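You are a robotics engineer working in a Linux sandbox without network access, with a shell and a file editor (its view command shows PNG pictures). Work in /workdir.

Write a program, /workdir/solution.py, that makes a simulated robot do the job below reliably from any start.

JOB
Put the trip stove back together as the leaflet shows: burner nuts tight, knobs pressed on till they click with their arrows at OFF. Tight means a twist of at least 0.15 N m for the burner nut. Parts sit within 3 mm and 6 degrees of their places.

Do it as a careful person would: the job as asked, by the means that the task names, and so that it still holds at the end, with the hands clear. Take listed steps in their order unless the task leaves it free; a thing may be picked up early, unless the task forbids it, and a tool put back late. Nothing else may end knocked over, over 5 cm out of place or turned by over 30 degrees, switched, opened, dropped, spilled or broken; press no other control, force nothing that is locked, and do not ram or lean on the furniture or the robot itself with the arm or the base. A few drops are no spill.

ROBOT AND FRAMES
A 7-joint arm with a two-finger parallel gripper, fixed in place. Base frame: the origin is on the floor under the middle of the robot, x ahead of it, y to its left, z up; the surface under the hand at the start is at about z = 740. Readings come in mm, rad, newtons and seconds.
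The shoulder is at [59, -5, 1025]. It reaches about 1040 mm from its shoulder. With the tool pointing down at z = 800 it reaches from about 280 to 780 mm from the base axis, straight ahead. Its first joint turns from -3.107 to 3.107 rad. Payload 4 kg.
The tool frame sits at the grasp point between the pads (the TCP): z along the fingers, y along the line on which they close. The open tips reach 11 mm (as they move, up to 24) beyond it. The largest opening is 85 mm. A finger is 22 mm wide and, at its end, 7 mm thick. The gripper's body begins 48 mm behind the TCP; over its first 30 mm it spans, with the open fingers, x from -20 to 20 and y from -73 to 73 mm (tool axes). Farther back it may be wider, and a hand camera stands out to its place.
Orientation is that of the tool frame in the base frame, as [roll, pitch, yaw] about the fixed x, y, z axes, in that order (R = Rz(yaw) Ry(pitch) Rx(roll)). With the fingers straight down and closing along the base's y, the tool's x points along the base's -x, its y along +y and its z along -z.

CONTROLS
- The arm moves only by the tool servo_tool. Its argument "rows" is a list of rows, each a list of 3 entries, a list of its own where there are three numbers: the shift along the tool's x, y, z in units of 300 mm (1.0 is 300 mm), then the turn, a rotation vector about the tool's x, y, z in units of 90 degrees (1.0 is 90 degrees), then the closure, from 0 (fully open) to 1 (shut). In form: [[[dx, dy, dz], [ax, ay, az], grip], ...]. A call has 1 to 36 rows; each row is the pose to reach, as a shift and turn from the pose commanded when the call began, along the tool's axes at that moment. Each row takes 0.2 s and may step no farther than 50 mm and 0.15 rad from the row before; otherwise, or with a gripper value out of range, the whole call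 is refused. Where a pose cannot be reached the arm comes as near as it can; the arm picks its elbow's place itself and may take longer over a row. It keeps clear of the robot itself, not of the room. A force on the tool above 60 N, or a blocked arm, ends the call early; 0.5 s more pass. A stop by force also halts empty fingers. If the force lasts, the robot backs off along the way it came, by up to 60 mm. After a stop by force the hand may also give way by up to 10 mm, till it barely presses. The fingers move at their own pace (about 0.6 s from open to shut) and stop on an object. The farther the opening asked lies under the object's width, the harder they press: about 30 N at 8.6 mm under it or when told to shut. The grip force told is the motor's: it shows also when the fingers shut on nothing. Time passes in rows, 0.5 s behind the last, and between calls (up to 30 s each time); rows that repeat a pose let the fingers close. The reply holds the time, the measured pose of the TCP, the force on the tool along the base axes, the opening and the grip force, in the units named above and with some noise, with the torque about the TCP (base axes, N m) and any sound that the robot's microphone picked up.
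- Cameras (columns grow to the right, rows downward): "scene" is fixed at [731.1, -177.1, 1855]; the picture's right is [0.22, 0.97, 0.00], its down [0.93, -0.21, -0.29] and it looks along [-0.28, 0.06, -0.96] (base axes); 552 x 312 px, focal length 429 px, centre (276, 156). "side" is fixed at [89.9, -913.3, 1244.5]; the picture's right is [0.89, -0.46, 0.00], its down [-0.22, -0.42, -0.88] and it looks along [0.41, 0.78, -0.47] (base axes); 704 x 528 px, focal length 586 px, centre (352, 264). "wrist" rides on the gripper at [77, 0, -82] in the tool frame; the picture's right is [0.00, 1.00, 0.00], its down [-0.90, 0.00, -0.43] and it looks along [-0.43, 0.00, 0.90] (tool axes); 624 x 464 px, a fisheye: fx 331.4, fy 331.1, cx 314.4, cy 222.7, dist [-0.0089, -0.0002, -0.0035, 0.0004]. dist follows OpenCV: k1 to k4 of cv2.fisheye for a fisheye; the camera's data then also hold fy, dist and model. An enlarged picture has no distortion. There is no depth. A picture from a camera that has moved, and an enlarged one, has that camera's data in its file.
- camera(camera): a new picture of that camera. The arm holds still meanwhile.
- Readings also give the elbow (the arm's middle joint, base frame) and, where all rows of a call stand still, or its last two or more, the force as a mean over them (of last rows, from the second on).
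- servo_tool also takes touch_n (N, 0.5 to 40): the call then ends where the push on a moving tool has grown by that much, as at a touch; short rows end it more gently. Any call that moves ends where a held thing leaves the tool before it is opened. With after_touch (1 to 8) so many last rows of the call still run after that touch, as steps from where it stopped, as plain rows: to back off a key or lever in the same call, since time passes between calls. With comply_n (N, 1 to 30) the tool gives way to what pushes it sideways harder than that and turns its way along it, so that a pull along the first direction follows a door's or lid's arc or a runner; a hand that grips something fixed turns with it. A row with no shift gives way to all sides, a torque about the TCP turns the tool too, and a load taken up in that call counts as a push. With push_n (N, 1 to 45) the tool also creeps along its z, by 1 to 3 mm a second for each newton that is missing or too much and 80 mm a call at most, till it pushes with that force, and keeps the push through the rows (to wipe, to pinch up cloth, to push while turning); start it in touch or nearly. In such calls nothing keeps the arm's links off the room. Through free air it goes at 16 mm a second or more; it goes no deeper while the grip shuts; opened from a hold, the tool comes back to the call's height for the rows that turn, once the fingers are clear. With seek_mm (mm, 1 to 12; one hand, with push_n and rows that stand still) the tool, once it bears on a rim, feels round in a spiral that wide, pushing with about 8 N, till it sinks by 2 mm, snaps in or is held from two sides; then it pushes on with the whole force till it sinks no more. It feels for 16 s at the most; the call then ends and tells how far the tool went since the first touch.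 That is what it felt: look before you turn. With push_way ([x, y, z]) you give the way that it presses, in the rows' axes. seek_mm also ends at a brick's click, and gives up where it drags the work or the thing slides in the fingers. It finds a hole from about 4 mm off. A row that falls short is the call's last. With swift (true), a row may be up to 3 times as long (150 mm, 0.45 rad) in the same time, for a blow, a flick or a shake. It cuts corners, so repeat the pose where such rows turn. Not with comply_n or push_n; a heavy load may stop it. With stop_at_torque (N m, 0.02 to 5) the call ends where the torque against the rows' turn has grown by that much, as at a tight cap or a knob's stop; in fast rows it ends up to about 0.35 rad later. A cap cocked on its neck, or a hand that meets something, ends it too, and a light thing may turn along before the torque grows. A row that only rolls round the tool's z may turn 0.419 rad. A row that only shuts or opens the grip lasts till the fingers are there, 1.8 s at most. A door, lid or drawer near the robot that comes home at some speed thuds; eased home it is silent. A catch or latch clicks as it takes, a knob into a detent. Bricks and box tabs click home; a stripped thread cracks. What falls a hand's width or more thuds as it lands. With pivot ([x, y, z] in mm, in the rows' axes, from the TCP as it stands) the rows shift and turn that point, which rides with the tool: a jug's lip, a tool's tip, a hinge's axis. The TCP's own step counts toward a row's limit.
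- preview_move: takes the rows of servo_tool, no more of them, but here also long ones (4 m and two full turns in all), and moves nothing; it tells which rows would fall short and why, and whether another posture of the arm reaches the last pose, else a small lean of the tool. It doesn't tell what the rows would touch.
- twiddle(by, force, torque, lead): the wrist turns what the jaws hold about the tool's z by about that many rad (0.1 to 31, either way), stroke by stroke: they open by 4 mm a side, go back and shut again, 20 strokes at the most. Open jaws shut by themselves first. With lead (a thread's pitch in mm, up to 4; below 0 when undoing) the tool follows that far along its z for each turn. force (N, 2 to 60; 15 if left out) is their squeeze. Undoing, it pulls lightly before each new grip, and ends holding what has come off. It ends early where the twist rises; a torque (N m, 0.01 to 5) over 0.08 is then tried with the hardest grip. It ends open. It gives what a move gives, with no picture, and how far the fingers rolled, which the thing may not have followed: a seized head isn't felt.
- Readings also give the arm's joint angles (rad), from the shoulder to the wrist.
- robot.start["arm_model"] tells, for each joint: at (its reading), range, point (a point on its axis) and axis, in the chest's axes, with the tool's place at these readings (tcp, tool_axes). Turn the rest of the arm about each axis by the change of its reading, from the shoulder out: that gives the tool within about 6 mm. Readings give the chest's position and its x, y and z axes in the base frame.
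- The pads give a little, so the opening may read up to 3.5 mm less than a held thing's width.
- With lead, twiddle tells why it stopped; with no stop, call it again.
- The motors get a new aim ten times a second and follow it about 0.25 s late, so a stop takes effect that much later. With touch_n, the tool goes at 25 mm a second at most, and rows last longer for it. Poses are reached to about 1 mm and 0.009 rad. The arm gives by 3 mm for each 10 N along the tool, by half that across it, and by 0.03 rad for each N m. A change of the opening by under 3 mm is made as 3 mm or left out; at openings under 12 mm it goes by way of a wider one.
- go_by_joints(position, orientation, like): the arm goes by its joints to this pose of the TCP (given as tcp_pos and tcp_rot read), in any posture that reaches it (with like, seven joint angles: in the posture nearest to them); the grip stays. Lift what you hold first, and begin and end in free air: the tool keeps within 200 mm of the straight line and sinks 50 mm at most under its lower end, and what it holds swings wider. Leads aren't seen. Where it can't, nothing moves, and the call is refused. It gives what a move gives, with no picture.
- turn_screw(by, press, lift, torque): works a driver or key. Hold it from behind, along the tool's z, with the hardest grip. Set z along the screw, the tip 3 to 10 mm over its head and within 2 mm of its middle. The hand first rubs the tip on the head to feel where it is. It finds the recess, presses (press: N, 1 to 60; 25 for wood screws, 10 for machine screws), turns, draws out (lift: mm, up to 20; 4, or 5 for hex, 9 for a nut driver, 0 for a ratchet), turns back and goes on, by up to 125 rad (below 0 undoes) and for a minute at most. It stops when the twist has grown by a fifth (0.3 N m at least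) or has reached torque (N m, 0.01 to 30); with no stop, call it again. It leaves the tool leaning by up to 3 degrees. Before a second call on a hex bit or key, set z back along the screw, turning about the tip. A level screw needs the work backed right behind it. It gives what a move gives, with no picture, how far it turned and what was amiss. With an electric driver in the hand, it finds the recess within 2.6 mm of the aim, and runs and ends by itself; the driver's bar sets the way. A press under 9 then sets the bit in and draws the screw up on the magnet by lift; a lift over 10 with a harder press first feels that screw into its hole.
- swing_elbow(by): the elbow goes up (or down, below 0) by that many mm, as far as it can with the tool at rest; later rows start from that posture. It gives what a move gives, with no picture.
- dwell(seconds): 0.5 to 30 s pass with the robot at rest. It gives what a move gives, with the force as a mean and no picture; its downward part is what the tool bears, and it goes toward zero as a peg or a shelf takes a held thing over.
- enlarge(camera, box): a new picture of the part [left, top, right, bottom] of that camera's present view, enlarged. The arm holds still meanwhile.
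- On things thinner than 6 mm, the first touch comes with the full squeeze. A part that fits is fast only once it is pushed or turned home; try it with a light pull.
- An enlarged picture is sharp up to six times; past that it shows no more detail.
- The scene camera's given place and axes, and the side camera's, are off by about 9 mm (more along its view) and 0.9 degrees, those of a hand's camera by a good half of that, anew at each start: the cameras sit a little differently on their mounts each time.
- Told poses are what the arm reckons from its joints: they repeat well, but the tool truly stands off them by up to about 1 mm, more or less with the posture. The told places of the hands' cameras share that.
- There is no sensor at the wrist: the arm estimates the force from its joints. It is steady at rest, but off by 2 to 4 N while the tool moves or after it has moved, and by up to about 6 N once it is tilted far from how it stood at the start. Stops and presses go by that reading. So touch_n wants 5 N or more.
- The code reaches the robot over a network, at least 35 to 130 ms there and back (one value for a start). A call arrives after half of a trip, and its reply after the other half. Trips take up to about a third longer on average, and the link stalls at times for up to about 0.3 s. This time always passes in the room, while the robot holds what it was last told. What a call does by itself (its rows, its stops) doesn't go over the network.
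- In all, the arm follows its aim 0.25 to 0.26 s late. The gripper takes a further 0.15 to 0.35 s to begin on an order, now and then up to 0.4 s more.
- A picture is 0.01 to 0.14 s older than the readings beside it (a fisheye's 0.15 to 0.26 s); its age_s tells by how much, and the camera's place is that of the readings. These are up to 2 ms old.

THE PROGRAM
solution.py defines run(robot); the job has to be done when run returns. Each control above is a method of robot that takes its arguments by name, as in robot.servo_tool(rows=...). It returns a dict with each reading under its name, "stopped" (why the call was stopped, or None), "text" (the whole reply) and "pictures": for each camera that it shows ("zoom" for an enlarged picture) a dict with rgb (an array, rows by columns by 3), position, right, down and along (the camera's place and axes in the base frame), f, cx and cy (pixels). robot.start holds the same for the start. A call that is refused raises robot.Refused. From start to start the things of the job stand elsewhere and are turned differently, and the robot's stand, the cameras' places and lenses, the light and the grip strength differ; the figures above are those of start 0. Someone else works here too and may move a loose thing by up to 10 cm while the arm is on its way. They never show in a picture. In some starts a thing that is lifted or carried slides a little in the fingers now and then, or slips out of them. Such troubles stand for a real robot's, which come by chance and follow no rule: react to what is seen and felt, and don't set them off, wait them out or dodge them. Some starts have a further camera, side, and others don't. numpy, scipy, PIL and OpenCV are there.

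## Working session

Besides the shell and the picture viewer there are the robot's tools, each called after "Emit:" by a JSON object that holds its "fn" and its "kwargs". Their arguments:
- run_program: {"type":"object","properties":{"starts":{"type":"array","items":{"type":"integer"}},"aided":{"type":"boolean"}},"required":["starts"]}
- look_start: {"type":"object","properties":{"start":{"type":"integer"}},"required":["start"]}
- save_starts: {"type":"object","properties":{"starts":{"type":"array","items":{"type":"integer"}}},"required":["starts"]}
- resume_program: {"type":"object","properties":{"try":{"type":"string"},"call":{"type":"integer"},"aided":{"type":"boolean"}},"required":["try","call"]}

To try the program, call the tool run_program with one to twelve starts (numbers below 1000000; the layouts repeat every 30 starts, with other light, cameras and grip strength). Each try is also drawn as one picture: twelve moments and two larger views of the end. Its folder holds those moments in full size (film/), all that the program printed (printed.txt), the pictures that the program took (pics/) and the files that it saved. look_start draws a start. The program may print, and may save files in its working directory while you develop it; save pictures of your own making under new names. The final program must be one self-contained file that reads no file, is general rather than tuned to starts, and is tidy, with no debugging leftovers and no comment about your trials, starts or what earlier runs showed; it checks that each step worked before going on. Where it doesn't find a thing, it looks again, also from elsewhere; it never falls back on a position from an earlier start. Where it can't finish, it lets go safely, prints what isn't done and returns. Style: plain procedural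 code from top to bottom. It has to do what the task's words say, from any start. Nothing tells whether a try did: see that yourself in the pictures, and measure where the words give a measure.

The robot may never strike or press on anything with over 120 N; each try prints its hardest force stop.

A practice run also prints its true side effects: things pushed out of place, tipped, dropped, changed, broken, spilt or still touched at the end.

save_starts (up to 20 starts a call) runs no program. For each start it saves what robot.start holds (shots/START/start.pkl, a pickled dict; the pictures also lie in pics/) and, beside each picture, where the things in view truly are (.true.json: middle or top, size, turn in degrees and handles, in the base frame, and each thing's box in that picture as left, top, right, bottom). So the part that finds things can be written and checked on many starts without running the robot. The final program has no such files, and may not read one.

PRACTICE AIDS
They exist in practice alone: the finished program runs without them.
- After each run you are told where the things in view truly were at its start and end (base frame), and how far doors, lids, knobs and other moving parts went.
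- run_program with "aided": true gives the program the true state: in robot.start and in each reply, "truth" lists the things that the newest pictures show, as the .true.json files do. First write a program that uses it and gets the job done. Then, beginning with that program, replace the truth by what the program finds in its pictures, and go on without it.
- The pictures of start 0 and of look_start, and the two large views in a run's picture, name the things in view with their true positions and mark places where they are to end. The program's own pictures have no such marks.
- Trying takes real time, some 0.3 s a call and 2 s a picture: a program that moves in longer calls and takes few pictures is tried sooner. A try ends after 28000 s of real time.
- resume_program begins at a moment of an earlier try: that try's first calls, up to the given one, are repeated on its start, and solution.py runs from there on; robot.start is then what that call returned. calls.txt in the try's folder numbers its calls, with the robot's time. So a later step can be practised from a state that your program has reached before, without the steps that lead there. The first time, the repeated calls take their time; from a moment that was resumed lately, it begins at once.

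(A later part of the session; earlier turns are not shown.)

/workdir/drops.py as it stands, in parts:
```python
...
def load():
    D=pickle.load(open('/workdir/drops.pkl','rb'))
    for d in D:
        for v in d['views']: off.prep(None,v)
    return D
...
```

```bash
cd /workdir && python3 - <<'E'
import glob,cv2,numpy as np,json
f=[n for n in sorted(glob.glob('runs/034_start1043/pics/*.png')) if 497<=int(n.split('/')[-1][:3])<=633]
ims=[]
for n in f:
    j=json.load(open(n[:-3]+'json')); print(n.split('/')[-1],j['position'])
    i=cv2.resize(cv2.imread(n),(380,283)); cv2.putText(i,n.split('/')[-1][:3],(5,20),0,.7,(0,255,255),2); ims.append(i)
while len(ims)%5: ims.append(0*ims[0])
cv2.imwrite('v/a.png',np.vstack([np.hstack(ims[k:k+5]) for k in range(0,len(ims),5)]))
E
```

```text
497_wrist.png [367.1, 606.2, 1039.0]
498_zoom.png [367.1, 606.2, 1039.0]
506_zoom.png [367.0, 605.6, 1039.1]
508_zoom.png [668.9, 213.1, 978.4]
520_wrist.png [404.7, 606.2, 1036.7]
521_zoom.png [404.6, 606.3, 1036.8]
533_zoom.png [403.2, 605.5, 1037.6]
536_zoom.png [689.3, 239.9, 974.4]
548_zoom.png [494.4, 448.4, 955.9]
550_wrist.png [542.9, 467.0, 1034.7]
551_zoom.png [542.9, 467.1, 1034.7]
564_zoom.png [547.2, 477.7, 1121.7]
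566_zoom.png [545.3, 373.5, 1111.8]
568_zoom.png [646.1, 348.6, 1121.8]
571_zoom.png [790.7, 199.1, 992.1]
582_wrist.png [631.5, 378.7, 1051.4]
583_zoom.png [631.5, 378.7, 1051.4]
600_zoom.png [472.4, 427.1, 972.3]
602_zoom.png [631.7, 378.3, 1050.9]
616_zoom.png [472.0, 427.0, 972.5]
618_zoom.png [634.4, 375.1, 1052.8]
627_zoom.png [547.2, 477.0, 1122.3]
629_zoom.png [545.3, 373.3, 1111.7]
631_zoom.png [646.2, 348.4, 1121.8]
633_wrist.png [720.6, 187.1, 1113.8]
```

View /workdir/v/a.png

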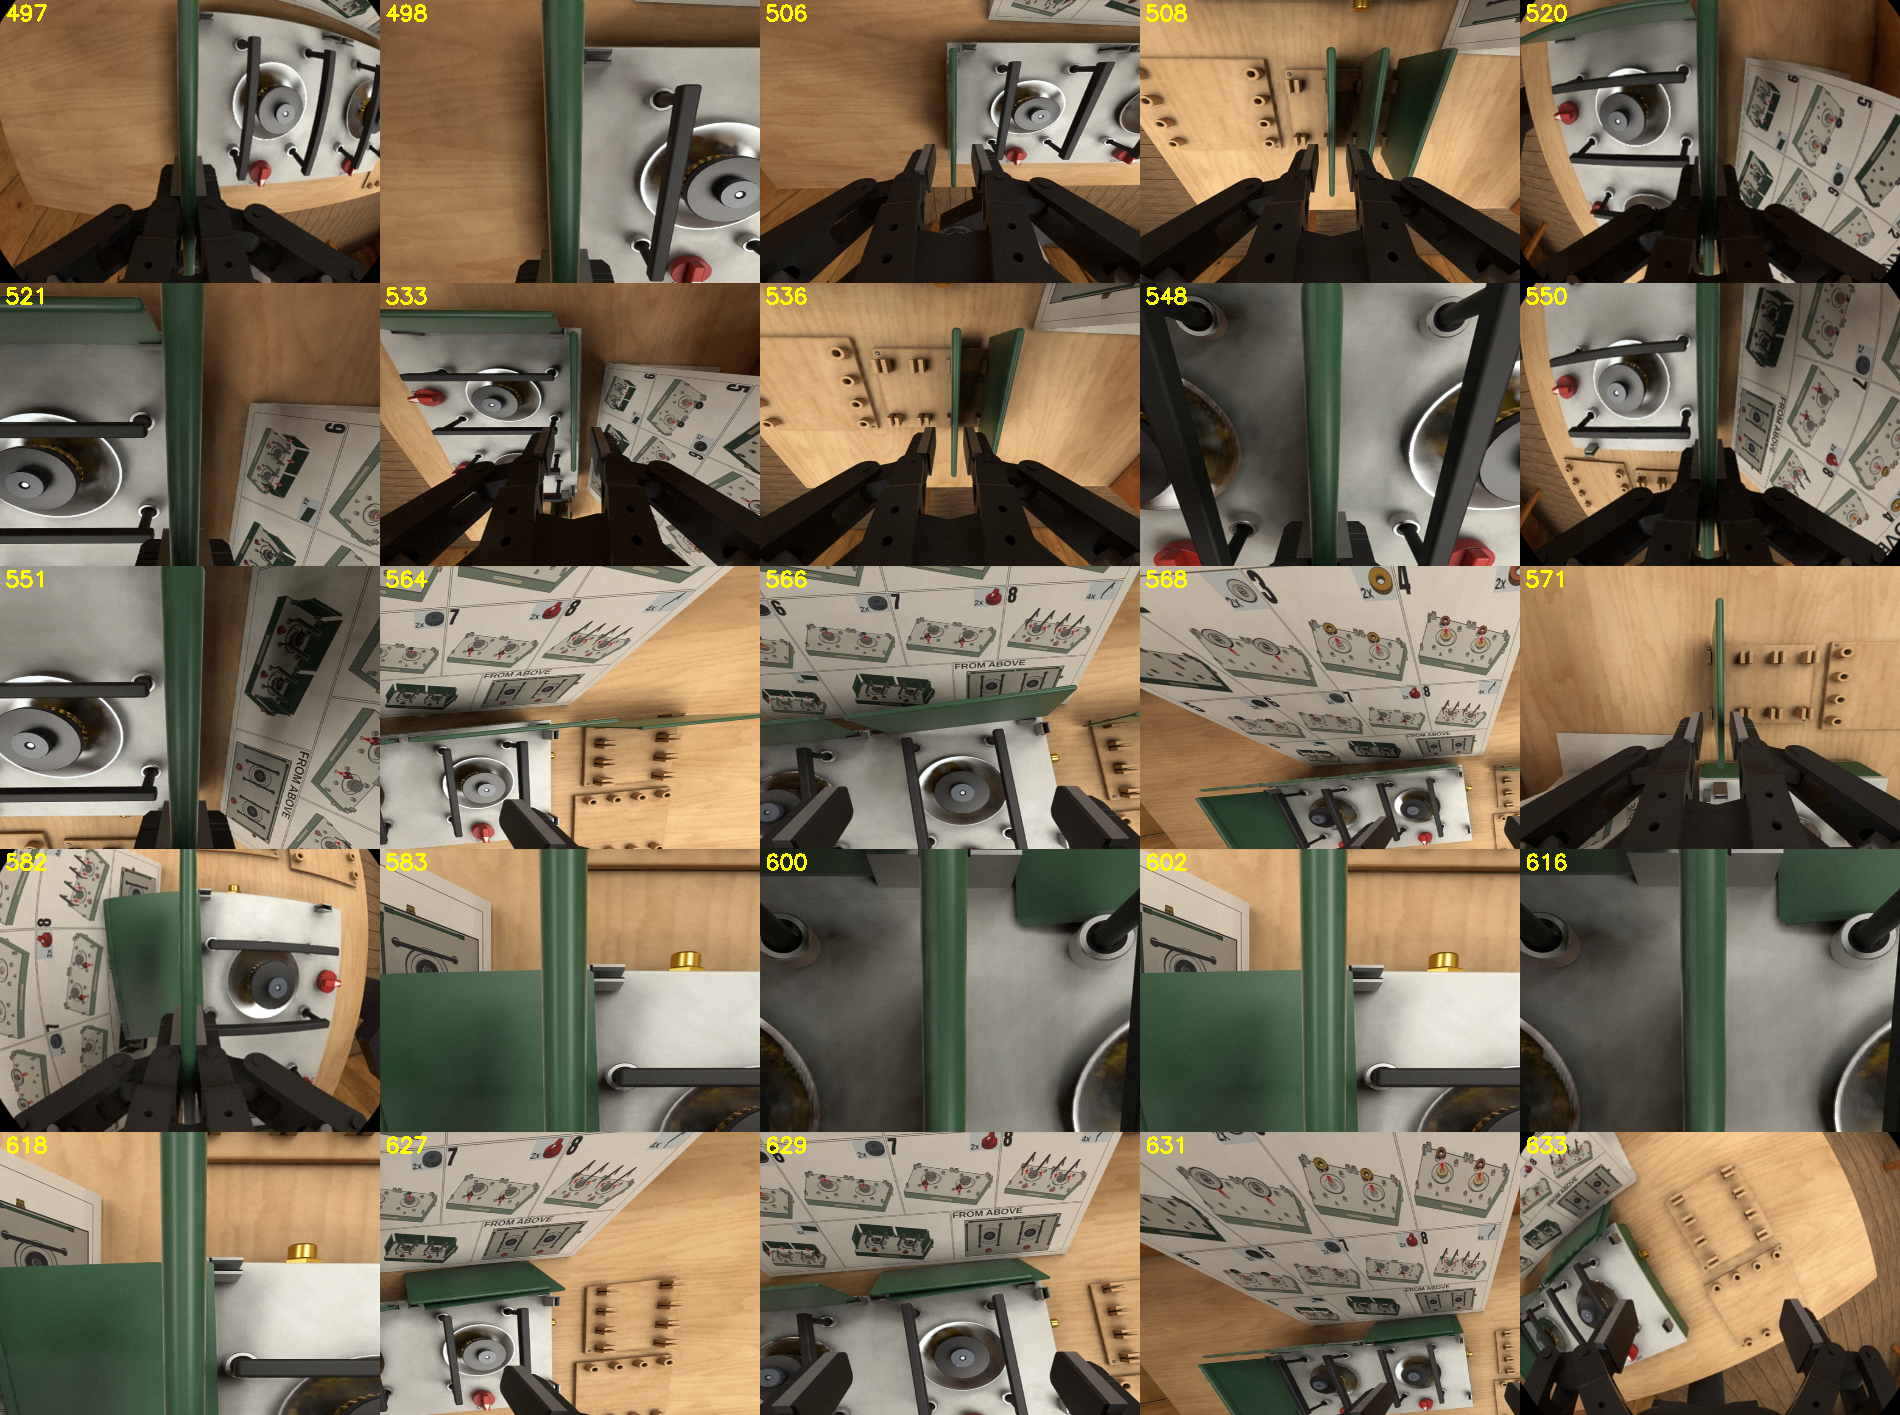

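```bash
cd /workdir && python3 - <<'E'
import glob,cv2,numpy as np,json
ims=[]
for n in ['548_zoom','550_wrist','551_zoom','564_zoom','566_zoom','568_zoom']:
    i=cv2.imread('runs/034_start1043/pics/'+n+'.png'); print(i.shape); i=cv2.resize(i,(660,int(660*i.shape[0]/i.shape[1])))[:492]; i=cv2.copyMakeBorder(i,0,492-i.shape[0],0,0,0); cv2.putText(i,n[:3],(5,20),0,.7,(0,255,255),2); ims.append(i)
cv2.imwrite('v/a.png',np.vstack([np.hstack(ims[:3]),np.hstack(ims[3:])]))
E
ls runs/034_start1043/film; cat src/06_plan.py
```

```text
(624, 624, 3)
(464, 624, 3)
(624, 624, 3)
(624, 624, 3)
(624, 624, 3)
(624, 624, 3)
00_0s.png
01_29s.png
02_77s.png
03_106s.png
04_137s.png
05_192s.png
06_241s.png
07_479s.png
08_654s.png
09_841s.png
10_1158s.png
11_1240s.png


# ---------------------------------------------------------------- keeping clear of things

def stove_boxes():
    local = [(0, 0, 208, 123, 2, 0), (218, 40, 6, 20, 2, -8), (0, 112, 198, 6, 2, 24)]
    local += [(x, y, 5, 6, 3, 24) for x in (-200.5, 200.5) for y in (-79, 100)]
    local += [(x, y, 0, 0, 9, 12) for x, y in SOCKETS] + [(x, y, 0, 0, 4, 13) for x, y in STEMS]
    local += [(x, y, 0, 0, radius, top) for x, y in POSTS for radius, top in ((9, 32), (3, STUD_TIP))]
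    return [[*on_stove(x, y)[:2], yaw_of(S.stove[1]), a, b, rounding, S.stove[0][2] + top]
            for x, y, a, b, rounding, top in local]


def obstacles(but=None):
    parts = [part for part in S.loose + S.mounted if part is not but]
    racks = [[*part["pose"][0][:2], yaw_of(part["pose"][1]), 80, 16, 10, part["pose"][0][2] + 22]
             for part in S.loose if part["kind"] in RACKED]
    return np.array(stove_boxes() + racks + [footprint(part["kind"], part["pose"]) for part in parts])


def hand_shape(opening, held=None):
    """Balls (x, y, z, radius) in the tool's frame that fill the hand and the part that it holds."""
    half, tip = opening / 2, tip_length(opening)
    finger = [(x, half + 3.5, tip - 3.5, 4) for x in (-7.5, 0, 7.5)] + [(x, half + 4.5, tip - 20, 5.5) for x in (-6, 6)]
    finger += [(x, half + 9, tip - 40, 9) for x in (-4, 4)]
    finger += [(0, half + 19, tip - 54, 14), (0, 34 + 0.27 * opening, -60, 18), (0, 20, -68, 22)]
    balls = [(x, side * y, z, radius) for x, y, z, radius in finger for side in (-1, 1)]
    balls += [(0, 0, -115, 46), (0, 0, -175, 48), (0, 0, -240, 52), (0, 0, -310, 65), (*(S.mount[0] - 10 * UP), 28)]
    if held is not None:
        rim = RIMS[held["kind"]][::5, :3] * [1, 1, 0]
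        foot = np.vstack([rim, -rim, rim / 2]) + 2 * UP
        balls += [(*point, 2) for point in held["grip"][0] + foot @ held["grip"][1].T]
    return np.array(balls, float)


def ball_places(poses, shape):
    return np.array([position + shape[:, :3] @ axes.T for position, axes in poses])


def room_gap(poses, shape):
    """The least distance to the leaflet and to the end of the stretch of table that is looked over."""
    places = ball_places(poses, shape)
    (origin, axes), half = S.leaflet
    x, y, z = np.moveaxis((places - origin) @ axes, -1, 0)
    leaflet = np.maximum.reduce([abs(x) - half, (0.5 * z - y) / 1.12, y - 200, z - 290])
    return (np.minimum(leaflet, 650 + (places - S.stove[0]) @ S.stove[1][:, 0]) - shape[:, 3]).min()


def clearance(poses, shape, boxes):
    places = ball_places(poses, shape)
    beside, over = side_distance(places, boxes), places[..., 2, None] - boxes[:, 6]
    gaps = np.hypot(beside.clip(0), over.clip(0)) + np.minimum(np.maximum(beside, over), 0) - shape[:, 3, None]
    return min(gaps.min(), room_gap(poses, shape))


def route(stops, shape, margin):
    """Poses through the stops, raised where something is in the way and kept within reach."""
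    poses = [stops[0]] + [pose for a, b in zip(stops, stops[1:]) for pose in between(a, b, 14)]
    places, boxes = ball_places(poses, shape), obstacles()
    room = (shape[:, 3, None] + margin) ** 2 - side_distance(places, boxes).clip(0) ** 2
    floors = np.where(room > 0, boxes[:, 6] + np.sqrt(room.clip(0)), 0).max(-1)
    floors = np.maximum(floors, S.stove[0][2] - STOVE_HEIGHT + margin + shape[:, 3])
    heights = np.array([pose[0][2] for pose in poses]) + (floors - places[..., 2]).max(1).clip(0)
    heights = np.array([heights[max(0, i - 4):i + 5].max() for i in range(len(poses))])
    heights = np.minimum(np.maximum.accumulate(heights), np.maximum.accumulate(heights[::-1])[::-1])
    path = []
    for i in [*range(0, len(poses) - 1, 3), len(poses) - 1]:
        position, axes = np.array([*poses[i][0][:2], heights[i]]), poses[i][1]
        span = wrist_of((position, axes)) - S.shoulder
        limits = np.sqrt(np.maximum(np.square(WRIST_RANGE) - span[2] ** 2, 170 ** 2))
        position[:2] += span[:2] * (np.clip(np.hypot(*span[:2]), *limits) / np.hypot(*span[:2]) - 1)
        path.append((position, axes))
    return path + [stops[-1]]


def travel(goal, held=None):
    """Takes the hand, with what it holds, to a pose by a way that is free. True if it got there."""
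    if held is None and abs(S.now["joint angles"][2]) > ELBOW_SWING:
        say("posture", S.now["joint angles"])
        go_home(bearing(S.stove[0]))
    shape = hand_shape(max(S.now["grip_width"], (1 - S.closure) * FULL_OPENING), held)
    ends = [(pose[0] - S.stove[0]) @ S.stove[1] for pose in (S.aim, goal)]
    choices = [[S.aim, goal]]
    for (x, y, z), axes in zip(ends, (S.aim[1], goal[1])):
        if y > 40:
            choices += [[S.aim, (on_stove(x + shift, 20, z), axes), goal] for shift in (0, -50)]
    margin = 16 if held is None else 12 + depth_of(held["kind"])
    paths = [route(stops, shape, margin) for stops in choices]
    path = min(paths, key=lambda poses: len(poses) + max(0, 30 - room_gap(poses[2:-2] or poses, shape)))
    rows = []
    for pose in path:
        last = rows[-1] if rows else S.aim
        way = pose[0] - last[0]
        if np.linalg.norm(way) + 100 * np.linalg.norm(pose[1] - last[1]) > 0.01:
            rest = 2 if abs(way[2]) > 8 > np.hypot(*way[:2]) else 0
            rows += [last] * rest + between(last, pose, 40) if way[2] < 0 else between(last, pose, 40) + [pose] * rest
    arrived = follow(rows + [goal] * 2)
    if arrived and catch_up():
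        arrived = follow(between(S.aim, goal) + [goal])
    return arrived


def depth_of(kind):
    """How far the fingers reach down a part: so far it may slide and still be held."""
    return KINDS[kind]["height"] - KINDS[kind]["tips"]


def holding(kind, pose, lean):
    """The tool's pose that holds a part, heading along its x. The pads take a screen wholly under its bead."""
    spec, axes = KINDS[kind], pose[1] @ attitude(0, lean)
    aside = np.clip(20 * lean, -4, 4) if spec["height"] < 12 else 0
    corner = 11 * abs(np.sin(lean)) * (-1 if kind == SCREEN else 1)
    tips = pose[0] + pose[1] @ [-aside, 0, spec["tips"] + corner]
    return tips - axes[:, 2] * tip_length(spec["width"]), axes


def grip_of(tool, pose):
    """A part's pose in the tool's frame."""
    return (pose[0] - tool[0]) @ tool[1], tool[1].T @ pose[1]


def carrying(pose, grip):
    """The tool's pose that puts a gripped part at a pose."""
    axes = pose[1] @ grip[1].T
    return pose[0] - axes @ grip[0], axes


def lifted(pose, height, line=UP):
    return pose[0] + height * line, pose[1]


def plan_grasp(part, place, avoid=()):
    """The best way to take a part and set it at a place: the tool's pose at the part, the opening to
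    come with, and the part's pose as it is taken and as it is to stand."""
    kind, (position, axes) = part["kind"], part["pose"]
    width, yaw, circuit = KINDS[kind]["width"], yaw_of(axes), np.arange(-3, 3, 0.2)
    if kind == KNOB:
        ways = [(0, turn, yaw_of(place[1]) + turn) for turn in circuit]
    elif kind in ROUND:
        ways = [(0, back_heading() + turn - yaw, back_heading()) for turn in circuit]
    elif kind in RACKED:
        ways = [(0, turn, yaw_of(place[1]) + other) for turn in (0, np.pi) for other in (0, np.pi)]
    else:
        ways = [(along, turn, yaw_of(place[1]) + turn + other)
                for along in (0, -20, 20, -40, 40) for turn in (0, np.pi) for other in (0, -0.5, 0.5)]
    boxes, lift = obstacles(part), 40 if kind == SCREEN else 80
    best = (np.inf,)
    for along, turn, final in ways:
        taken, placed = (position + along * axes[:, 0], axes @ about_z(turn)), (place[0], about_z(final))
        for lean in sorted(np.arange(-0.48, 0.41, 0.04), key=abs):
            pick, put = holding(kind, taken, lean), holding(kind, placed, lean)
            cost = (60 if kind in ROUND else 400) * abs(lean) + 3 * abs(wrap(yaw + turn - final)) + abs(along) / 5
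            cost += 4 * abs(wrap(final - back_heading())) + 150 * abs(pick[1][2, 1])
            cost += 20 * sum(abs(wrap(yaw + turn - other)) < 0.5 for other in avoid)
            cost += 10 * sum(reach_fault(pose) for pose in (pick, lifted(pick, lift), put, lifted(put, 70)))
            for spare in (16, 12, 9):
                if cost >= best[0]:
                    break
                gap = clearance([pick, lifted(pick, 30)], hand_shape(width + spare), boxes)
                gap = min(gap, clearance([put], hand_shape(width + 8)[10:], boxes))
                total = cost + (16 - spare) + 0.5 * max(0, 20 - gap) + 10 * max(0, 5 - gap)
                if total < best[0]:
                    best = total, pick, width + spare, taken, placed
    return best[1:]


def hover(pick, part):
    """A pose over a grasp from which the camera sees all of the part."""
    rim = part["pose"][0] + RIMS[part["kind"]][:, :3] @ part["pose"][1].T
    shape, boxes = hand_shape(KINDS[part["kind"]]["width"] + 16), obstacles()
    choices = [(pick[0] + height * UP - back * pick[1][:, 0] * [1, 1, 0], pick[1])
               for height in (65, 90, 125) for back in (0, 25, 50)]
    return min(choices, key=lambda pose: 10 * reach_fault(pose) + 0.05 * np.linalg.norm(pose[0] - pick[0])
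               + 60 * behind_stove(camera_at(pose)[0], rim).mean() + max(0, 15 - clearance([pose], shape, boxes)))
```

View /workdir/v/a.png

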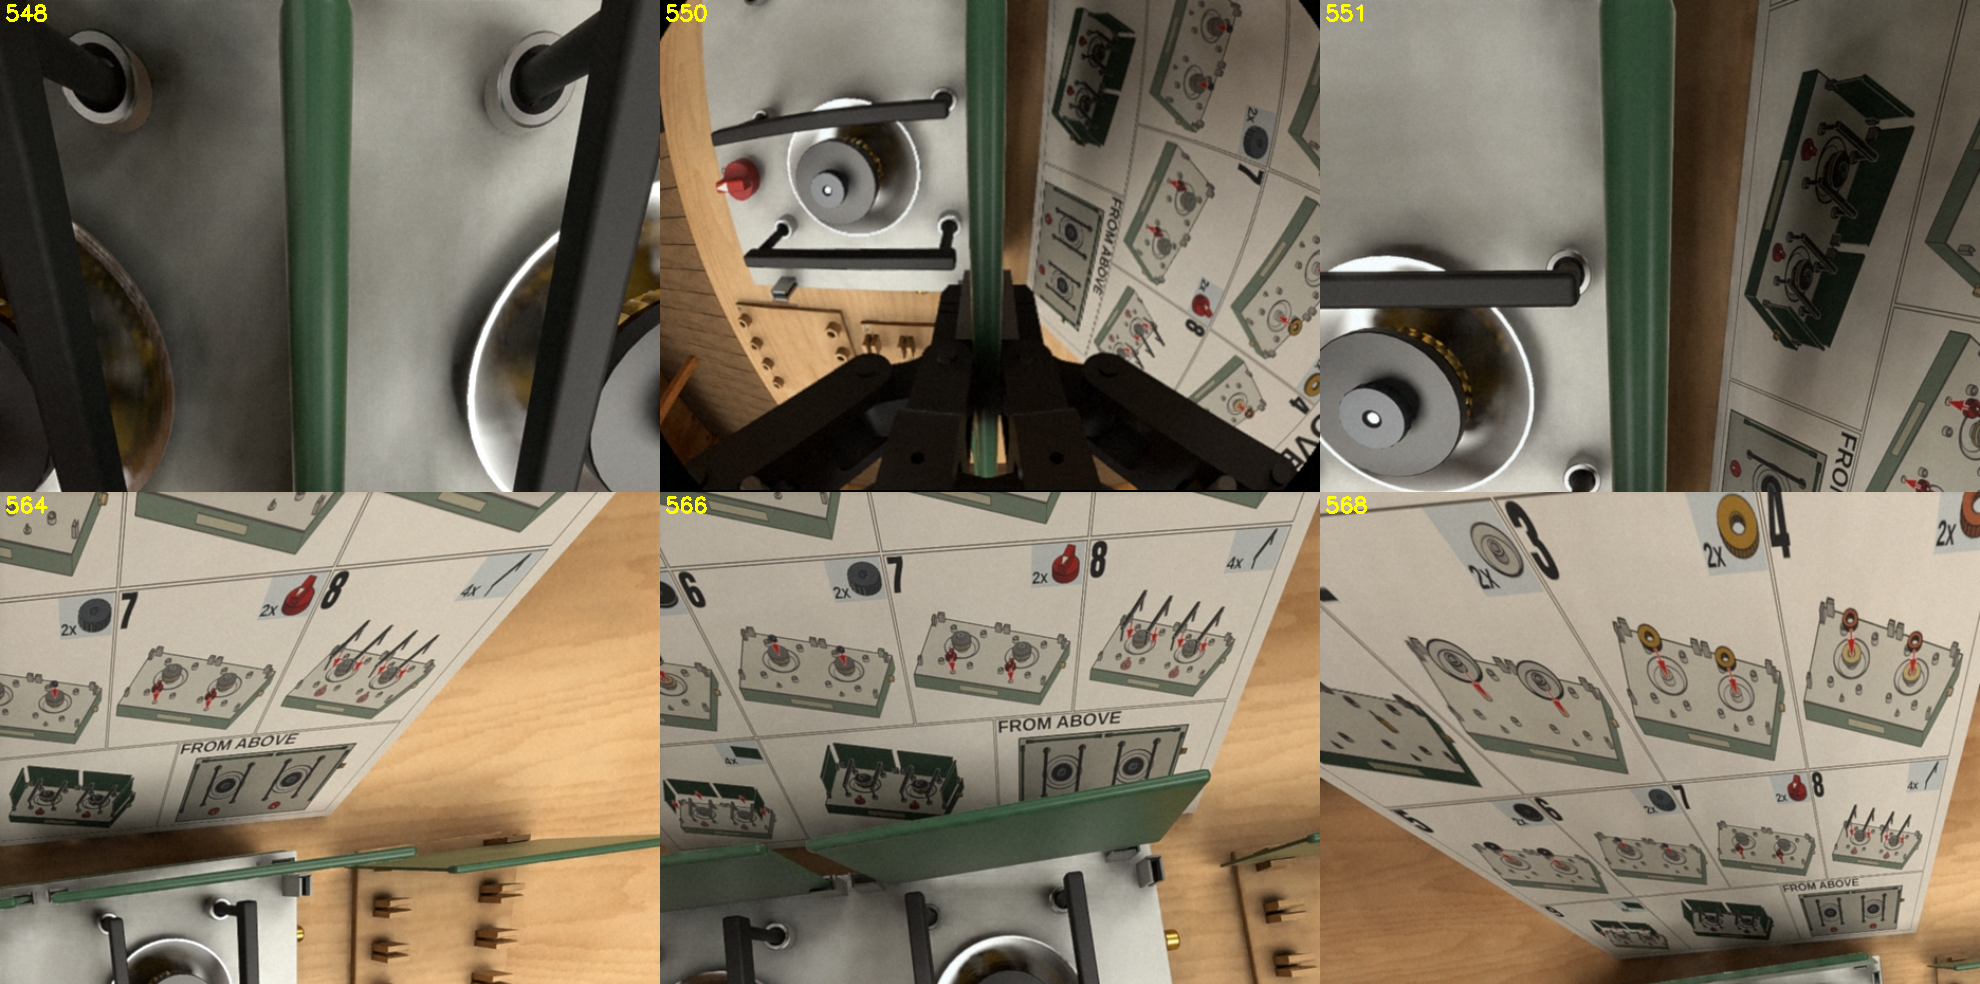

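```bash
cd /workdir; ls; wc -l src/*.py solution.py; cmp solution.py sol_033.py && echo same
```

```text
cal1.py
cases.pkl
cases2.pkl
cl.py
close.pkl
drops.pkl
drops.py
e1.py
e2.py
e3.py
e4.py
e40.py
e41.py
e5.py
e6.py
e7.py
ed.py
ef.py
final.py
finds.pkl
leans.pkl
lib0.py
lib1.py
lint.py
lm.py
lv.py
m1.py
m2.py
m3.py
m4.py
mock.py
mont.py
off.py
ov.py
pics
runs
shots
showtrue.py
sol_023.py
sol_027.py
sol_032.py
sol_033.py
solution.py
src
src_016
src_018
src_021
src_023
src_025
src_026
src_027
src_028
src_032
src_033
start0
states.pkl
summ.py
surveys.pkl
tc.py
tr.py
v
x0.npy
x1.py
x10.py
x11.py
x2.py
x20.py
x21.py
x22.py
x23.py
x24.py
x25.py
x26.py
x27.py
x28.py
x29.py
x3.py
x30.py
x31.py
x32.py
x33.py
x34.py
x35.py
x36.py
x37.py
x4.py
x40.py
x41.py
x42.py
x43.py
x44.py
x45.py
x46.py
x47.py
x48.py
x49.py
x5.py
x50.py
x51.py
x52.py
x53.py
x54.py
x55.py
x6.py
x7.py
x8.py
x9.py
    99 src/01_head.py
   134 src/02_arm.py
   224 src/03_see.py
   131 src/04_stove.py
   165 src/05_parts.py
   114 src/05b_strays.py
   174 src/06_plan.py
   192 src/07_take.py
   204 src/08_set.py
   217 src/09_job.py
    42 src/dev.py
     9 src/t1.py
     2 src/t10.py
     6 src/t2.py
     4 src/t3.py
    10 src/t4.py
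    52 src/t5.py
    29 src/t6.py
    34 src/t7.py
    29 src/t8.py
    29 src/t9.py
  1618 solution.py
  3518 total
same
```

```bash
cd /workdir; cat src/08_*.py
```

```text
# ---------------------------------------------------------------- setting a part in

def held_pose(held):
    position, axes = tool_pose()
    return position + axes @ held["grip"][0], axes @ held["grip"][1]


def measure_round(held):
    """Looks at a round part in the hand and corrects its pose in the tool's frame."""
    kind, known = held["kind"], held_pose(held)
    view, outline = look_at(kind, known), OUTLINES[kind]
    expected = known[0], view["tool"][1] @ FLIP @ Rotation.from_rotvec([0, held["pitch"], 0]).as_matrix()
    aside, down = [(0, 0, 0), (-3, 0, 0), (3, 0, 0)], [(0, 0, 0), (-2, 0, -3), (-4, 0, -6)]
    level, level_score = best_fit([view], outline, expected, aside, (3, 1, 0, 0, 0, 0), 0.3)
    slid, slid_score = best_fit([view], outline, level, down, (4, 1, 4, 0, 0.08, 0), 0.3)
    shift, turn = grip_of(expected, slid)
    moved = slid_score > level_score + 0.08 and (abs(shift[2]) > 2.5 or abs(turn[0, 2]) > 0.07)
    say("in hand", kind, grip_of(expected, level)[0], "%.2f" % level_score, shift, "%.1f %.2f" % (np.degrees(turn[0, 2]), slid_score), "MOVED" * bool(moved))
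    if max(level_score, slid_score) < 0.4:
        return
    pose = slid if moved else level
    if moved:
        held["pitch"] += np.arcsin(turn[0, 2])
    held["grip"] = grip_of(view["tool"], (pose[0], pose[1] @ expected[1].T @ known[1]))
    held["grip"][0][1] = 0


def measure_end(held, starts):
    """Looks where the end of a held bar or screen is and corrects its pose in the tool's frame."""
    kind, known = held["kind"], held_pose(held)
    outline, forward = OUTLINES[kind], np.sign(held["grip"][1][0, 0])
    end = outline[outline[:, 0] * forward > KINDS[kind]["half"][0] - 18]
    view = look(top_of(kind, known) + forward * KINDS[kind]["half"][0] * known[1][:, 0], 25)
    pose, score = best_fit([view], end, known, [(x, 0, 0) for x in starts], (2, 1, 0, 0, 0, 0), 0.4)
    say("end", kind, grip_of(known, pose)[0], "%.2f" % score)
    if score > 0.6:
        held["grip"][0][0] = grip_of(view["tool"], pose)[0][0]


def grip_anew(held):
    """Stands a bar or a screen on the bare top between the burners and takes it again, which levels it
    and takes out a slide."""
    kind, heading = held["kind"], back_heading()
    spot = on_stove(0, -15), about_z(heading if held["grip"][1][0, 0] > 0 else heading + np.pi)
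    goal = carrying(spot, held["grip"])
    if not travel(lifted(goal, depth_of(kind) + 14), held):
        return
    gap = lower_to(goal[0][2] - 5, 16)
    if not in_hand(kind):
        return
    move([*S.aim[0][:2], tool_pose()[0][2] - 0.5])
    jaws(KINDS[kind]["width"] + 6)
    lower_to(holding(kind, spot, -held["pitch"])[0][2], 7)
    jaws(0)
    pause()
    old = held["grip"][0].copy()
    held["grip"][0][2] += (held_pose(held)[0][2] - spot[0][2]) / np.cos(held["pitch"])
    measure_end(held, (0, -4, 4, -8, 8))
    say("stood gap %.1f" % gap, old, held["grip"][0], S.now["grip_width"])


def insert(held):
    """Lowers a held part on to its place. Gives how far over its seat it has come to rest, or None if it
    does not go in or has left the hand."""
    kind, racked, placed = held["kind"], held["kind"] in RACKED, held["placed"]
    entry = KINDS[kind]["entry"]
    for attempt, offset in enumerate([(0, 0), (0, 0), (1.4, 0), (-1.4, 0), (0, 1.6), (0, -1.6), (0, 0)]):
        if racked and (attempt or held["fallen"] or kind == SCREEN and S.now["grip_width"] > 4.5 or dev_force(kind, attempt)):
            grip_anew(held)
        aim = on_stove(*(placed[0] + placed[1] @ [*offset, 0])), S.stove[1] @ placed[1]
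        arrived = in_hand(kind) and travel(lifted(carrying(aim, held["grip"]), entry + depth_of(kind) + 8), held)
        if not in_hand(kind):
            return None
        if not arrived or not attempt and not stove_in_place(held):
            say("ASTRAY", arrived, S.now["stopped"])
            find_stove_again(held)
            continue
        measure_end(held, (0,)) if racked else measure_round(held)
        goal = carrying(aim, held["grip"])
        if racked:
            move(*lifted(goal, entry + depth_of(kind) + 6))
            lower_to(goal[0][2] + entry + 8, 7)
        if not S.now["stopped"]:
            settle(*lifted(goal, entry + (8 if racked else depth_of(kind) + 6)), held["grip"][0] * racked)
            say("settled", grip_of(aim, held_pose(held))[0], np.degrees(Rotation.from_matrix(grip_of(aim, held_pose(held))[1]).as_rotvec()))
            lower_to(goal[0][2] - 4, 12 if racked else 8)
        gap = tool_pose()[0][2] - goal[0][2]
        say("insert", kind, offset, "gap %.1f" % gap, (tool_pose()[0] - goal[0])[:2], S.now["ft_force"], S.now["grip_width"], (S.now["stopped"] or "")[:20])
        if kind == NUT and 7.5 < gap < 14 and in_hand(kind):
            follow([S.aim] * 4, push_n=10, seek_mm=4)
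            gap = tool_pose()[0][2] - goal[0][2]
            say("seek", "gap %.1f" % gap, (tool_pose()[0] - goal[0])[:2], S.now["stopped"])
        if not in_hand(kind):
            return None
        if gap < {NUT: 7.5, BAR: 9, SCREEN: 15}.get(kind, 5):
            return gap
        rise(entry + 10, step=10)
    return None


def twiddle(by, torque):
    """Turns the nut between the jaws. Gives how far the fingers rolled."""
    S.now = S.robot.twiddle(by=by, force=15, torque=torque, lead=1)
    S.aim, S.closure = tool_pose(), 1 - S.now["grip_width"] / FULL_OPENING
    say("twiddle", by, torque, S.now["tcp_pos"], S.now["tcp_rot"], S.now["text"].split("1.0]]")[-1].replace("\n", " | "))
    return S.now["fingers rolled"]


def tighten(place, gap):
    """Runs a nut that sits on its stud down the thread and draws it tight. True if it stopped as a tight one does."""
    S.closure = 1 - (KINDS[NUT]["width"] + 9) / FULL_OPENING
    tool = holding(NUT, (place[0] + (gap + 1.5) * UP, about_z(back_heading())), 0)
    travel(lifted(tool, 30))
    settle(*lifted(tool, 14))
    settle(*tool)
    turned, tight = 0.0, False
    for _ in range(6):
        rolled = twiddle(float(np.clip(41 - turned, 4, 14)), 0.2)
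        turned += rolled
        tight = bool(S.now["stopped"]) and (turned > 33 or rolled < 0.5)
        if tight:
            twiddle(1.5, 0.4)
            break
        settle(np.array([*tool[0][:2], tool[0][2] - min(turned, 39) / (2 * np.pi)]), S.aim[1])
    rise(25)
    move(*lifted(tool, 40))
    pause()
    return tight


def arrow_error(place):
    """How far the arrow of the knob at a place is turned from OFF."""
    view = look_at(KNOB, place)
    pose = arrow_pose(view, fit([view], OUTLINES[KNOB], place, (1, 1, 2, 0, 0, 0), (2.5, 1.2, 0.6)))
    say("arrow %.1f" % np.degrees(wrap(yaw_of(pose[1]) - yaw_of(place[1]))))
    return wrap(yaw_of(pose[1]) - yaw_of(place[1]))


def press_knob(place):
    """Takes a knob that sits on its stem by the rib, turns its arrow to OFF and presses it on. True if it clicked."""
    off = yaw_of(place[1])
    down = place[0] + (15.5 + tip_length(10)) * UP
    for _ in range(6):
        S.closure = 1 - 22 / FULL_OPENING
        travel((down + 30 * UP, attitude(off)))
        error = arrow_error(place)
        heading, turn = off + wrap(2 * error) / 2, np.clip(error, -1, 1)
        settle(down + 18 * UP, attitude(heading))
        if lower_to(down[2], 7) < 4:
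            jaws(0)
        say("rib", S.now["grip_width"], tool_pose()[0] - down, S.now["ft_force"])
        if abs(S.now["grip_width"] - 10) < 2:
            move(S.aim[0], attitude(heading - turn))
            for force in (12, 24, 32, 40) if turn == error else ():
                follow([S.aim] * 6, push_n=force)
                say("press", force, tool_pose()[0] - down, S.now["ft_force"], S.now["text"].split("heard")[1:])
                if "heard" in S.now["text"]:
                    jaws(22)
                    rise(45)
                    pause()
                    catch_up()
                    return abs(arrow_error(place)) < np.radians(5)
        jaws(22)
        rise(45)
        pause()
        catch_up()
    return False


def lean_of(place):
    """How far aside of its place the green bead of a mounted screen is seen from straight above."""
    view, shifts = look_at(SCREEN, place), np.arange(-11, 11.1, 0.25)
    lines = [colours_at(view, place, np.array([[x, y, 105] for x in range(-80, 81, 5)])) for y in shifts]
    green = [np.median(np.log(colours) @ [-1, 2, -1]) if len(colours) else 0.0 for colours in lines]
    return shifts[10 + np.convolve(green, np.ones(21), "valid").argmax()]


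def straighten(place):
    """Looks whether the screen at a place leans in its slot, and if so rocks it upright by its bead.
    True if it stands upright in the end."""
    ways = [holding(SCREEN, (place[0] + 33 * UP, place[1] @ about_z(turn)), lean)
            for lean in sorted(np.arange(-0.48, 0.41, 0.04), key=abs) for turn in (0, np.pi)]
    pinch = min(ways, key=lambda pose: reach_fault(pose) + reach_fault(lifted(pose, 50)))
    S.closure = 1 - 26 / FULL_OPENING
    for attempt in range(8):
        if not travel(lifted(pinch, 50)):
            return False
        lean = lean_of(place)
        say("LEAN", attempt, "%.1f" % lean, S.now["tcp_rot"])
        if abs(lean) < 2.5:
            return True
        away = -np.sign(lean) * place[1][:, 1]
        pinch = lifted(pinch, 0.3, away)
        if attempt < 7 and settle(*lifted(pinch, 22)) and lower_to(pinch[0][2], 7) < 4:
            settle(*pinch)
            jaws(0)
            move(*lifted(pinch, 2.2, away), step=1.5)
            settle(*pinch)
            say("pinched", S.now["grip_width"], grip_of(place, tool_pose())[0], S.now["ft_force"])
            jaws(26)
        rise(50)
    return False
```

```bash
cd /workdir; cat src/09_*.py
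```

```text
# ---------------------------------------------------------------- putting a fallen part right

def find_fallen(kind, points):
    """Searches round one point after another for a part that is on no list, and takes a closer look at it."""
    find = find_fallen_bar if kind == BAR else partial(find_fallen_round, kind)
    for point in points:
        part = find(look_about(table_point(point) + 40 * UP, 280), point, 190)
        say("search", kind, point, part)
        if part is not None:
            middle = middle_of(part["kind"], part["pose"])
            views = look_about(middle, 220, KINDS[kind]["half"][0] + 45)
            part = find(views, middle, 25) or part
            return dict(part, upturned=is_upturned(views, kind, part["pose"]))
    return None


def turn_over(part):
    """Takes a round part that lies upside down on the stove's top, stands it on its rim, takes it anew and
    tips it on to its foot. A knob stands on its rib."""
    kind, ground = part["kind"], np.array([*part["pose"][0][:2], S.stove[0][2]])
    (radius, thickness), width = KINDS[kind]["circles"][0], KINDS[kind]["width"]
    position, middle = ground + (KINDS[kind]["height"] - thickness) * UP, ground + radius * UP
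    heading = bearing(ground) + np.copysign(1.15, wrap(bearing(ground) - back_heading()))
    taken = position, about_z(heading)
    pick, steep, shallow = holding(kind, taken, -0.96), attitude(heading, -0.45), attitude(heading, np.pi / 2 - 0.96)
    standing = middle - shallow @ ((position + thickness / 2 * UP - pick[0]) @ pick[1]), shallow
    again, tipped = [(middle - (tip_length(width) - 8) * axes[:, 2], axes) for axes in (steep, shallow)]
    say("turn over", kind, "%.2f" % wrap(heading - bearing(ground)), [int(reach_fault(p)) for p in (pick, standing, again)], clearance([pick, standing], hand_shape(width + 10)[10:], obstacles()))
    go_home(bearing(ground))
    travel((ground + 80 * UP, attitude(bearing(ground))))
    if grasp(part, (pick, width + 10, taken, taken)) is None:
        return
    arrived = settle(*lifted(standing, 14))
    gap = lower_to(standing[0][2] - 1, 6)
    say("on rim %.1f" % gap, S.now["grip_width"], S.now["ft_force"], S.now["joint angles"])
    jaws(width + 10)
    if arrived and move(*lifted(again, 6)) and settle(*again):
        jaws(0)
        say("again", S.now["grip_width"])
        rise(10)
        move(*lifted(tipped, 10))
        gap = lower_to(tipped[0][2] - radius / 4, 6)
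        say("tipped %.1f" % gap, S.now["grip_width"], S.now["ft_force"])
    let_go(kind)


def stand_up(part):
    """Takes a bar that lies with its legs to the left, turns the hand on its side and so stands the bar
    in the last pair of sockets. True if it has let go of it there."""
    taken = part["pose"][0], part["pose"][1] @ about_z(np.pi)
    standing = (on_stove(*BAR_PLACES[-1][:2], 57) + 5 * S.stove[1][:, 0],
                S.stove[1] @ [[0, 0, -1], [1, 0, 0], [0, -1, 0]])
    for lean in (-0.2, -0.3, -0.4, -0.5, -0.6, -0.7):
        pick = holding(LYING_BAR, taken, lean)
        if np.linalg.norm(wrist_of(carrying(standing, grip_of(pick, taken))) - S.shoulder) < 660:
            break
    held = grasp(part, (pick, 28, taken, taken))
    if held is None:
        return False
    travel(lifted(carrying(standing, held["grip"]), 45), held)
    for x, z in ((0, 0), (0, 2.5), (0, -2.5), (2.5, 0), (-2.5, 0), (5, 0), (-5, 0)):
        if not in_hand(LYING_BAR) or catch_up():
            break
        goal = carrying(shifted(standing, np.array([x, 0, z, 0, 0, 0.0])), held["grip"])
        settle(*lifted(goal, 24), held["grip"][0] + held["grip"][1] @ [0, 57, 5])
        say("standing", grip_of(standing, held_pose(held))[0], np.degrees(Rotation.from_matrix(grip_of(standing, held_pose(held))[1]).as_rotvec()), S.now["joint angles"])
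        short = lower_to(goal[0][2] + 5, 10)
        say("stand", x, z, lean, "%.1f" % short, S.now["ft_force"], S.now["stopped"])
        if short < 4 and in_hand(LYING_BAR):
            jaws(24)
            move(*lifted(S.aim, -45, S.aim[1][:, 2]), step=15)
            rise(120)
            S.held = None
            return True
        rise(16, step=8)
        pause()
    rise(90)
    if in_hand(LYING_BAR):
        set_down(held, taken)
    return False


def stands_again(kind, pose):
    """Looks whether a bar or a screen stands in the cups or the slot at a pose, and lists it as loose if so."""
    seen = seen_near(kind, pose, thorough=True)
    if seen is None or abs(seen[0][2] - pose[0][2]) > 5:
        return False
    upright = np.array([*seen[0][:2], pose[0][2]]), about_z(yaw_of(seen[1]))
    S.loose.append(dict(kind=kind, pose=upright, score=9, distance=0))
    return True


def recover(kind, origin, point, place):
    """Searches for a part that has gone astray near a point and sets it where it can be taken as before.
    A bar or a screen that stood askew is kept in the hand and given back."""
    avoid = []
    bench = on_stove(0, -85), S.stove[1] @ about_z(np.pi / 2)
    lay_by = on_stove(-330, -20, -STOVE_HEIGHT), S.stove[1] @ about_z(-np.pi / 2)
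    if kind in RACKED and np.hypot(*(point - origin[0])[:2]) < 170 and stands_again(kind, origin):
        return None
    for _ in range(0 if kind == SCREEN else 9):
        part = len(avoid) < 3 and find_fallen(kind, [point, (point + origin[0]) / 2, origin[0], on_stove(0, 0)])
        if not part:
            return None
        position, axes = part["pose"]
        flat = position[2] < table_point(position)[2] + 3 and tilt_of(axes) < 0.35
        say("FALLEN", part["kind"], grip_of(S.stove, part["pose"])[0], "tilt %.0f" % np.degrees(tilt_of(axes)), "score %.2f" % part["score"], flat, "UPTURNED" * bool(part["upturned"]))
        if flat:
            part["pose"] = table_point(position), about_z(yaw_of(axes))
        elif part["kind"] == LYING_BAR:
            part["pose"] = unrolled(part["pose"])
        if flat and kind in ROUND and not part["upturned"]:
            note(dict(part, distance=200))
            return None
        part.update(fallen=True, origin=origin)
        if part["upturned"] and np.hypot(*(position - bench[0])[:2]) < 12 and tilt_of(axes) < 0.35:
            turn_over(part)
            point = bench[0]
            continue
        offset, turn = grip_of(lay_by, part["pose"])
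        if flat and kind == BAR and np.linalg.norm(offset) < 70 and abs(yaw_of(turn)) < 0.7:
            stood = stand_up(part)
            point = tool_pose()[0]
            if stood and stands_again(BAR, place_of(BAR, BAR_PLACES[-1])):
                return None
            continue
        goal = bench if part["upturned"] else origin if kind in ROUND else place if part["kind"] in RACKED else lay_by
        plan = plan_grasp(part, goal, avoid)
        held = grasp(part, plan)
        if held is None:
            avoid.append(yaw_of(plan[2][1]))
            point = position
        elif part["kind"] in RACKED:
            return held
        else:
            set_down(held, plan[3])
            point = tool_pose()[0]
    return None


# ---------------------------------------------------------------- the job

def place_of(kind, spot):
    return on_stove(*spot[:2], KINDS[kind]["seat"]), S.stove[1] @ about_z(spot[2])


def fasten(kind, place, gap):
    """Tightens a nut or presses a knob on; the other parts just sit. gap: how far over its seat the part is."""
    return tighten(place, gap) if kind == NUT else press_knob(place) if kind == KNOB else True


def mount(kind, spot):
    """Fetches a part of a kind, sets it at its spot on the stove and makes sure that it is there."""
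    held, avoid = None, []
    for _ in range(12):
        if held is None and kind in S.lost and not any(part["kind"] == kind for part in S.loose):
            held = recover(kind, *S.lost.pop(kind), place_of(kind, spot))
        held = held or fetch(kind, place_of(kind, spot), avoid)
        if held is None:
            continue
        gap = insert(held)
        if gap is None and in_hand(kind):
            say("STUCK", kind, S.now["stopped"])
            print(f"A {kind} does not go in and is put back.")
            set_down(held, held["origin"])
        else:
            if gap is None:
                say("LOST", kind, S.now["stopped"])
                print(f"A {kind} has left the hand.")
            let_go(kind)
        point, place = tool_pose()[0], place_of(kind, spot)
        done = gap is not None and fasten(kind, place, gap) and (kind in ROUND or gap < 2.5) and is_there(kind, place)
        if not done and np.hypot(*(point - place[0])[:2]) < 120:
            say("NOT SEATED", kind)
            done = is_there(kind, place, thorough=True) and fasten(kind, place, 0)
        if done:
            S.mounted.append(dict(kind=kind, pose=place))
            return
        S.lost[kind] = held["origin"], point
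        held, avoid = recover(kind, *S.lost[kind], place), []
    raise GiveUp(f"a {kind} could not be mounted")


def steps():
    """The leaflet's steps in their order: a kind of part and its spot on the stove (x, y, turn)."""
    burners = [(kind, (x, y, np.pi / 2)) for kind in (PAN, BRASS, COPPER, PLATE, NUT) for x, y in POSTS[::-1]]
    return (burners + [(KNOB, (x, y, np.pi / 2)) for x, y in STEMS[::-1]]
            + [(BAR, spot) for spot in BAR_PLACES] + [(SCREEN, spot) for spot in SCREEN_PLACES])


def withdraw():
    """Puts down what is still held and takes the hand clear."""
    if S.held is not None and in_hand(S.held["kind"]):
        set_down(S.held, S.held["origin"])
    rise(max(0.0, TABLE_Z + 260 - S.aim[0][2]))
    jaws(FULL_OPENING)


def run(robot):
    begin(robot)
    to_do = dev_steps(steps())
    try:
        views = find_stove()
        say("stove", S.stove[0], np.degrees(yaw_of(S.stove[1])), S.fix[:3], np.degrees(S.fix[3:]))
        S.leaflet = (on_stove(0, 140, -STOVE_HEIGHT), S.stove[1]), 330
        find_leaflet(views + survey(ROUND + RACKED))
        say("found", {kind: sum(part["kind"] == kind for part in S.loose) for kind in KINDS})
        while to_do:
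            mount(*to_do[0])
            to_do.pop(0)
        upright = [straighten(part["pose"]) for part in S.mounted[::-1] if part["kind"] == SCREEN]
        print("The stove is put together." if all(upright) else "All parts are on, but a windscreen may lean.")
    except (GiveUp, robot.Refused) as reason:
        print(f"Stopped: {reason}.\nNot mounted: " + ", ".join(kind for kind, _ in to_do))
    withdraw()
```

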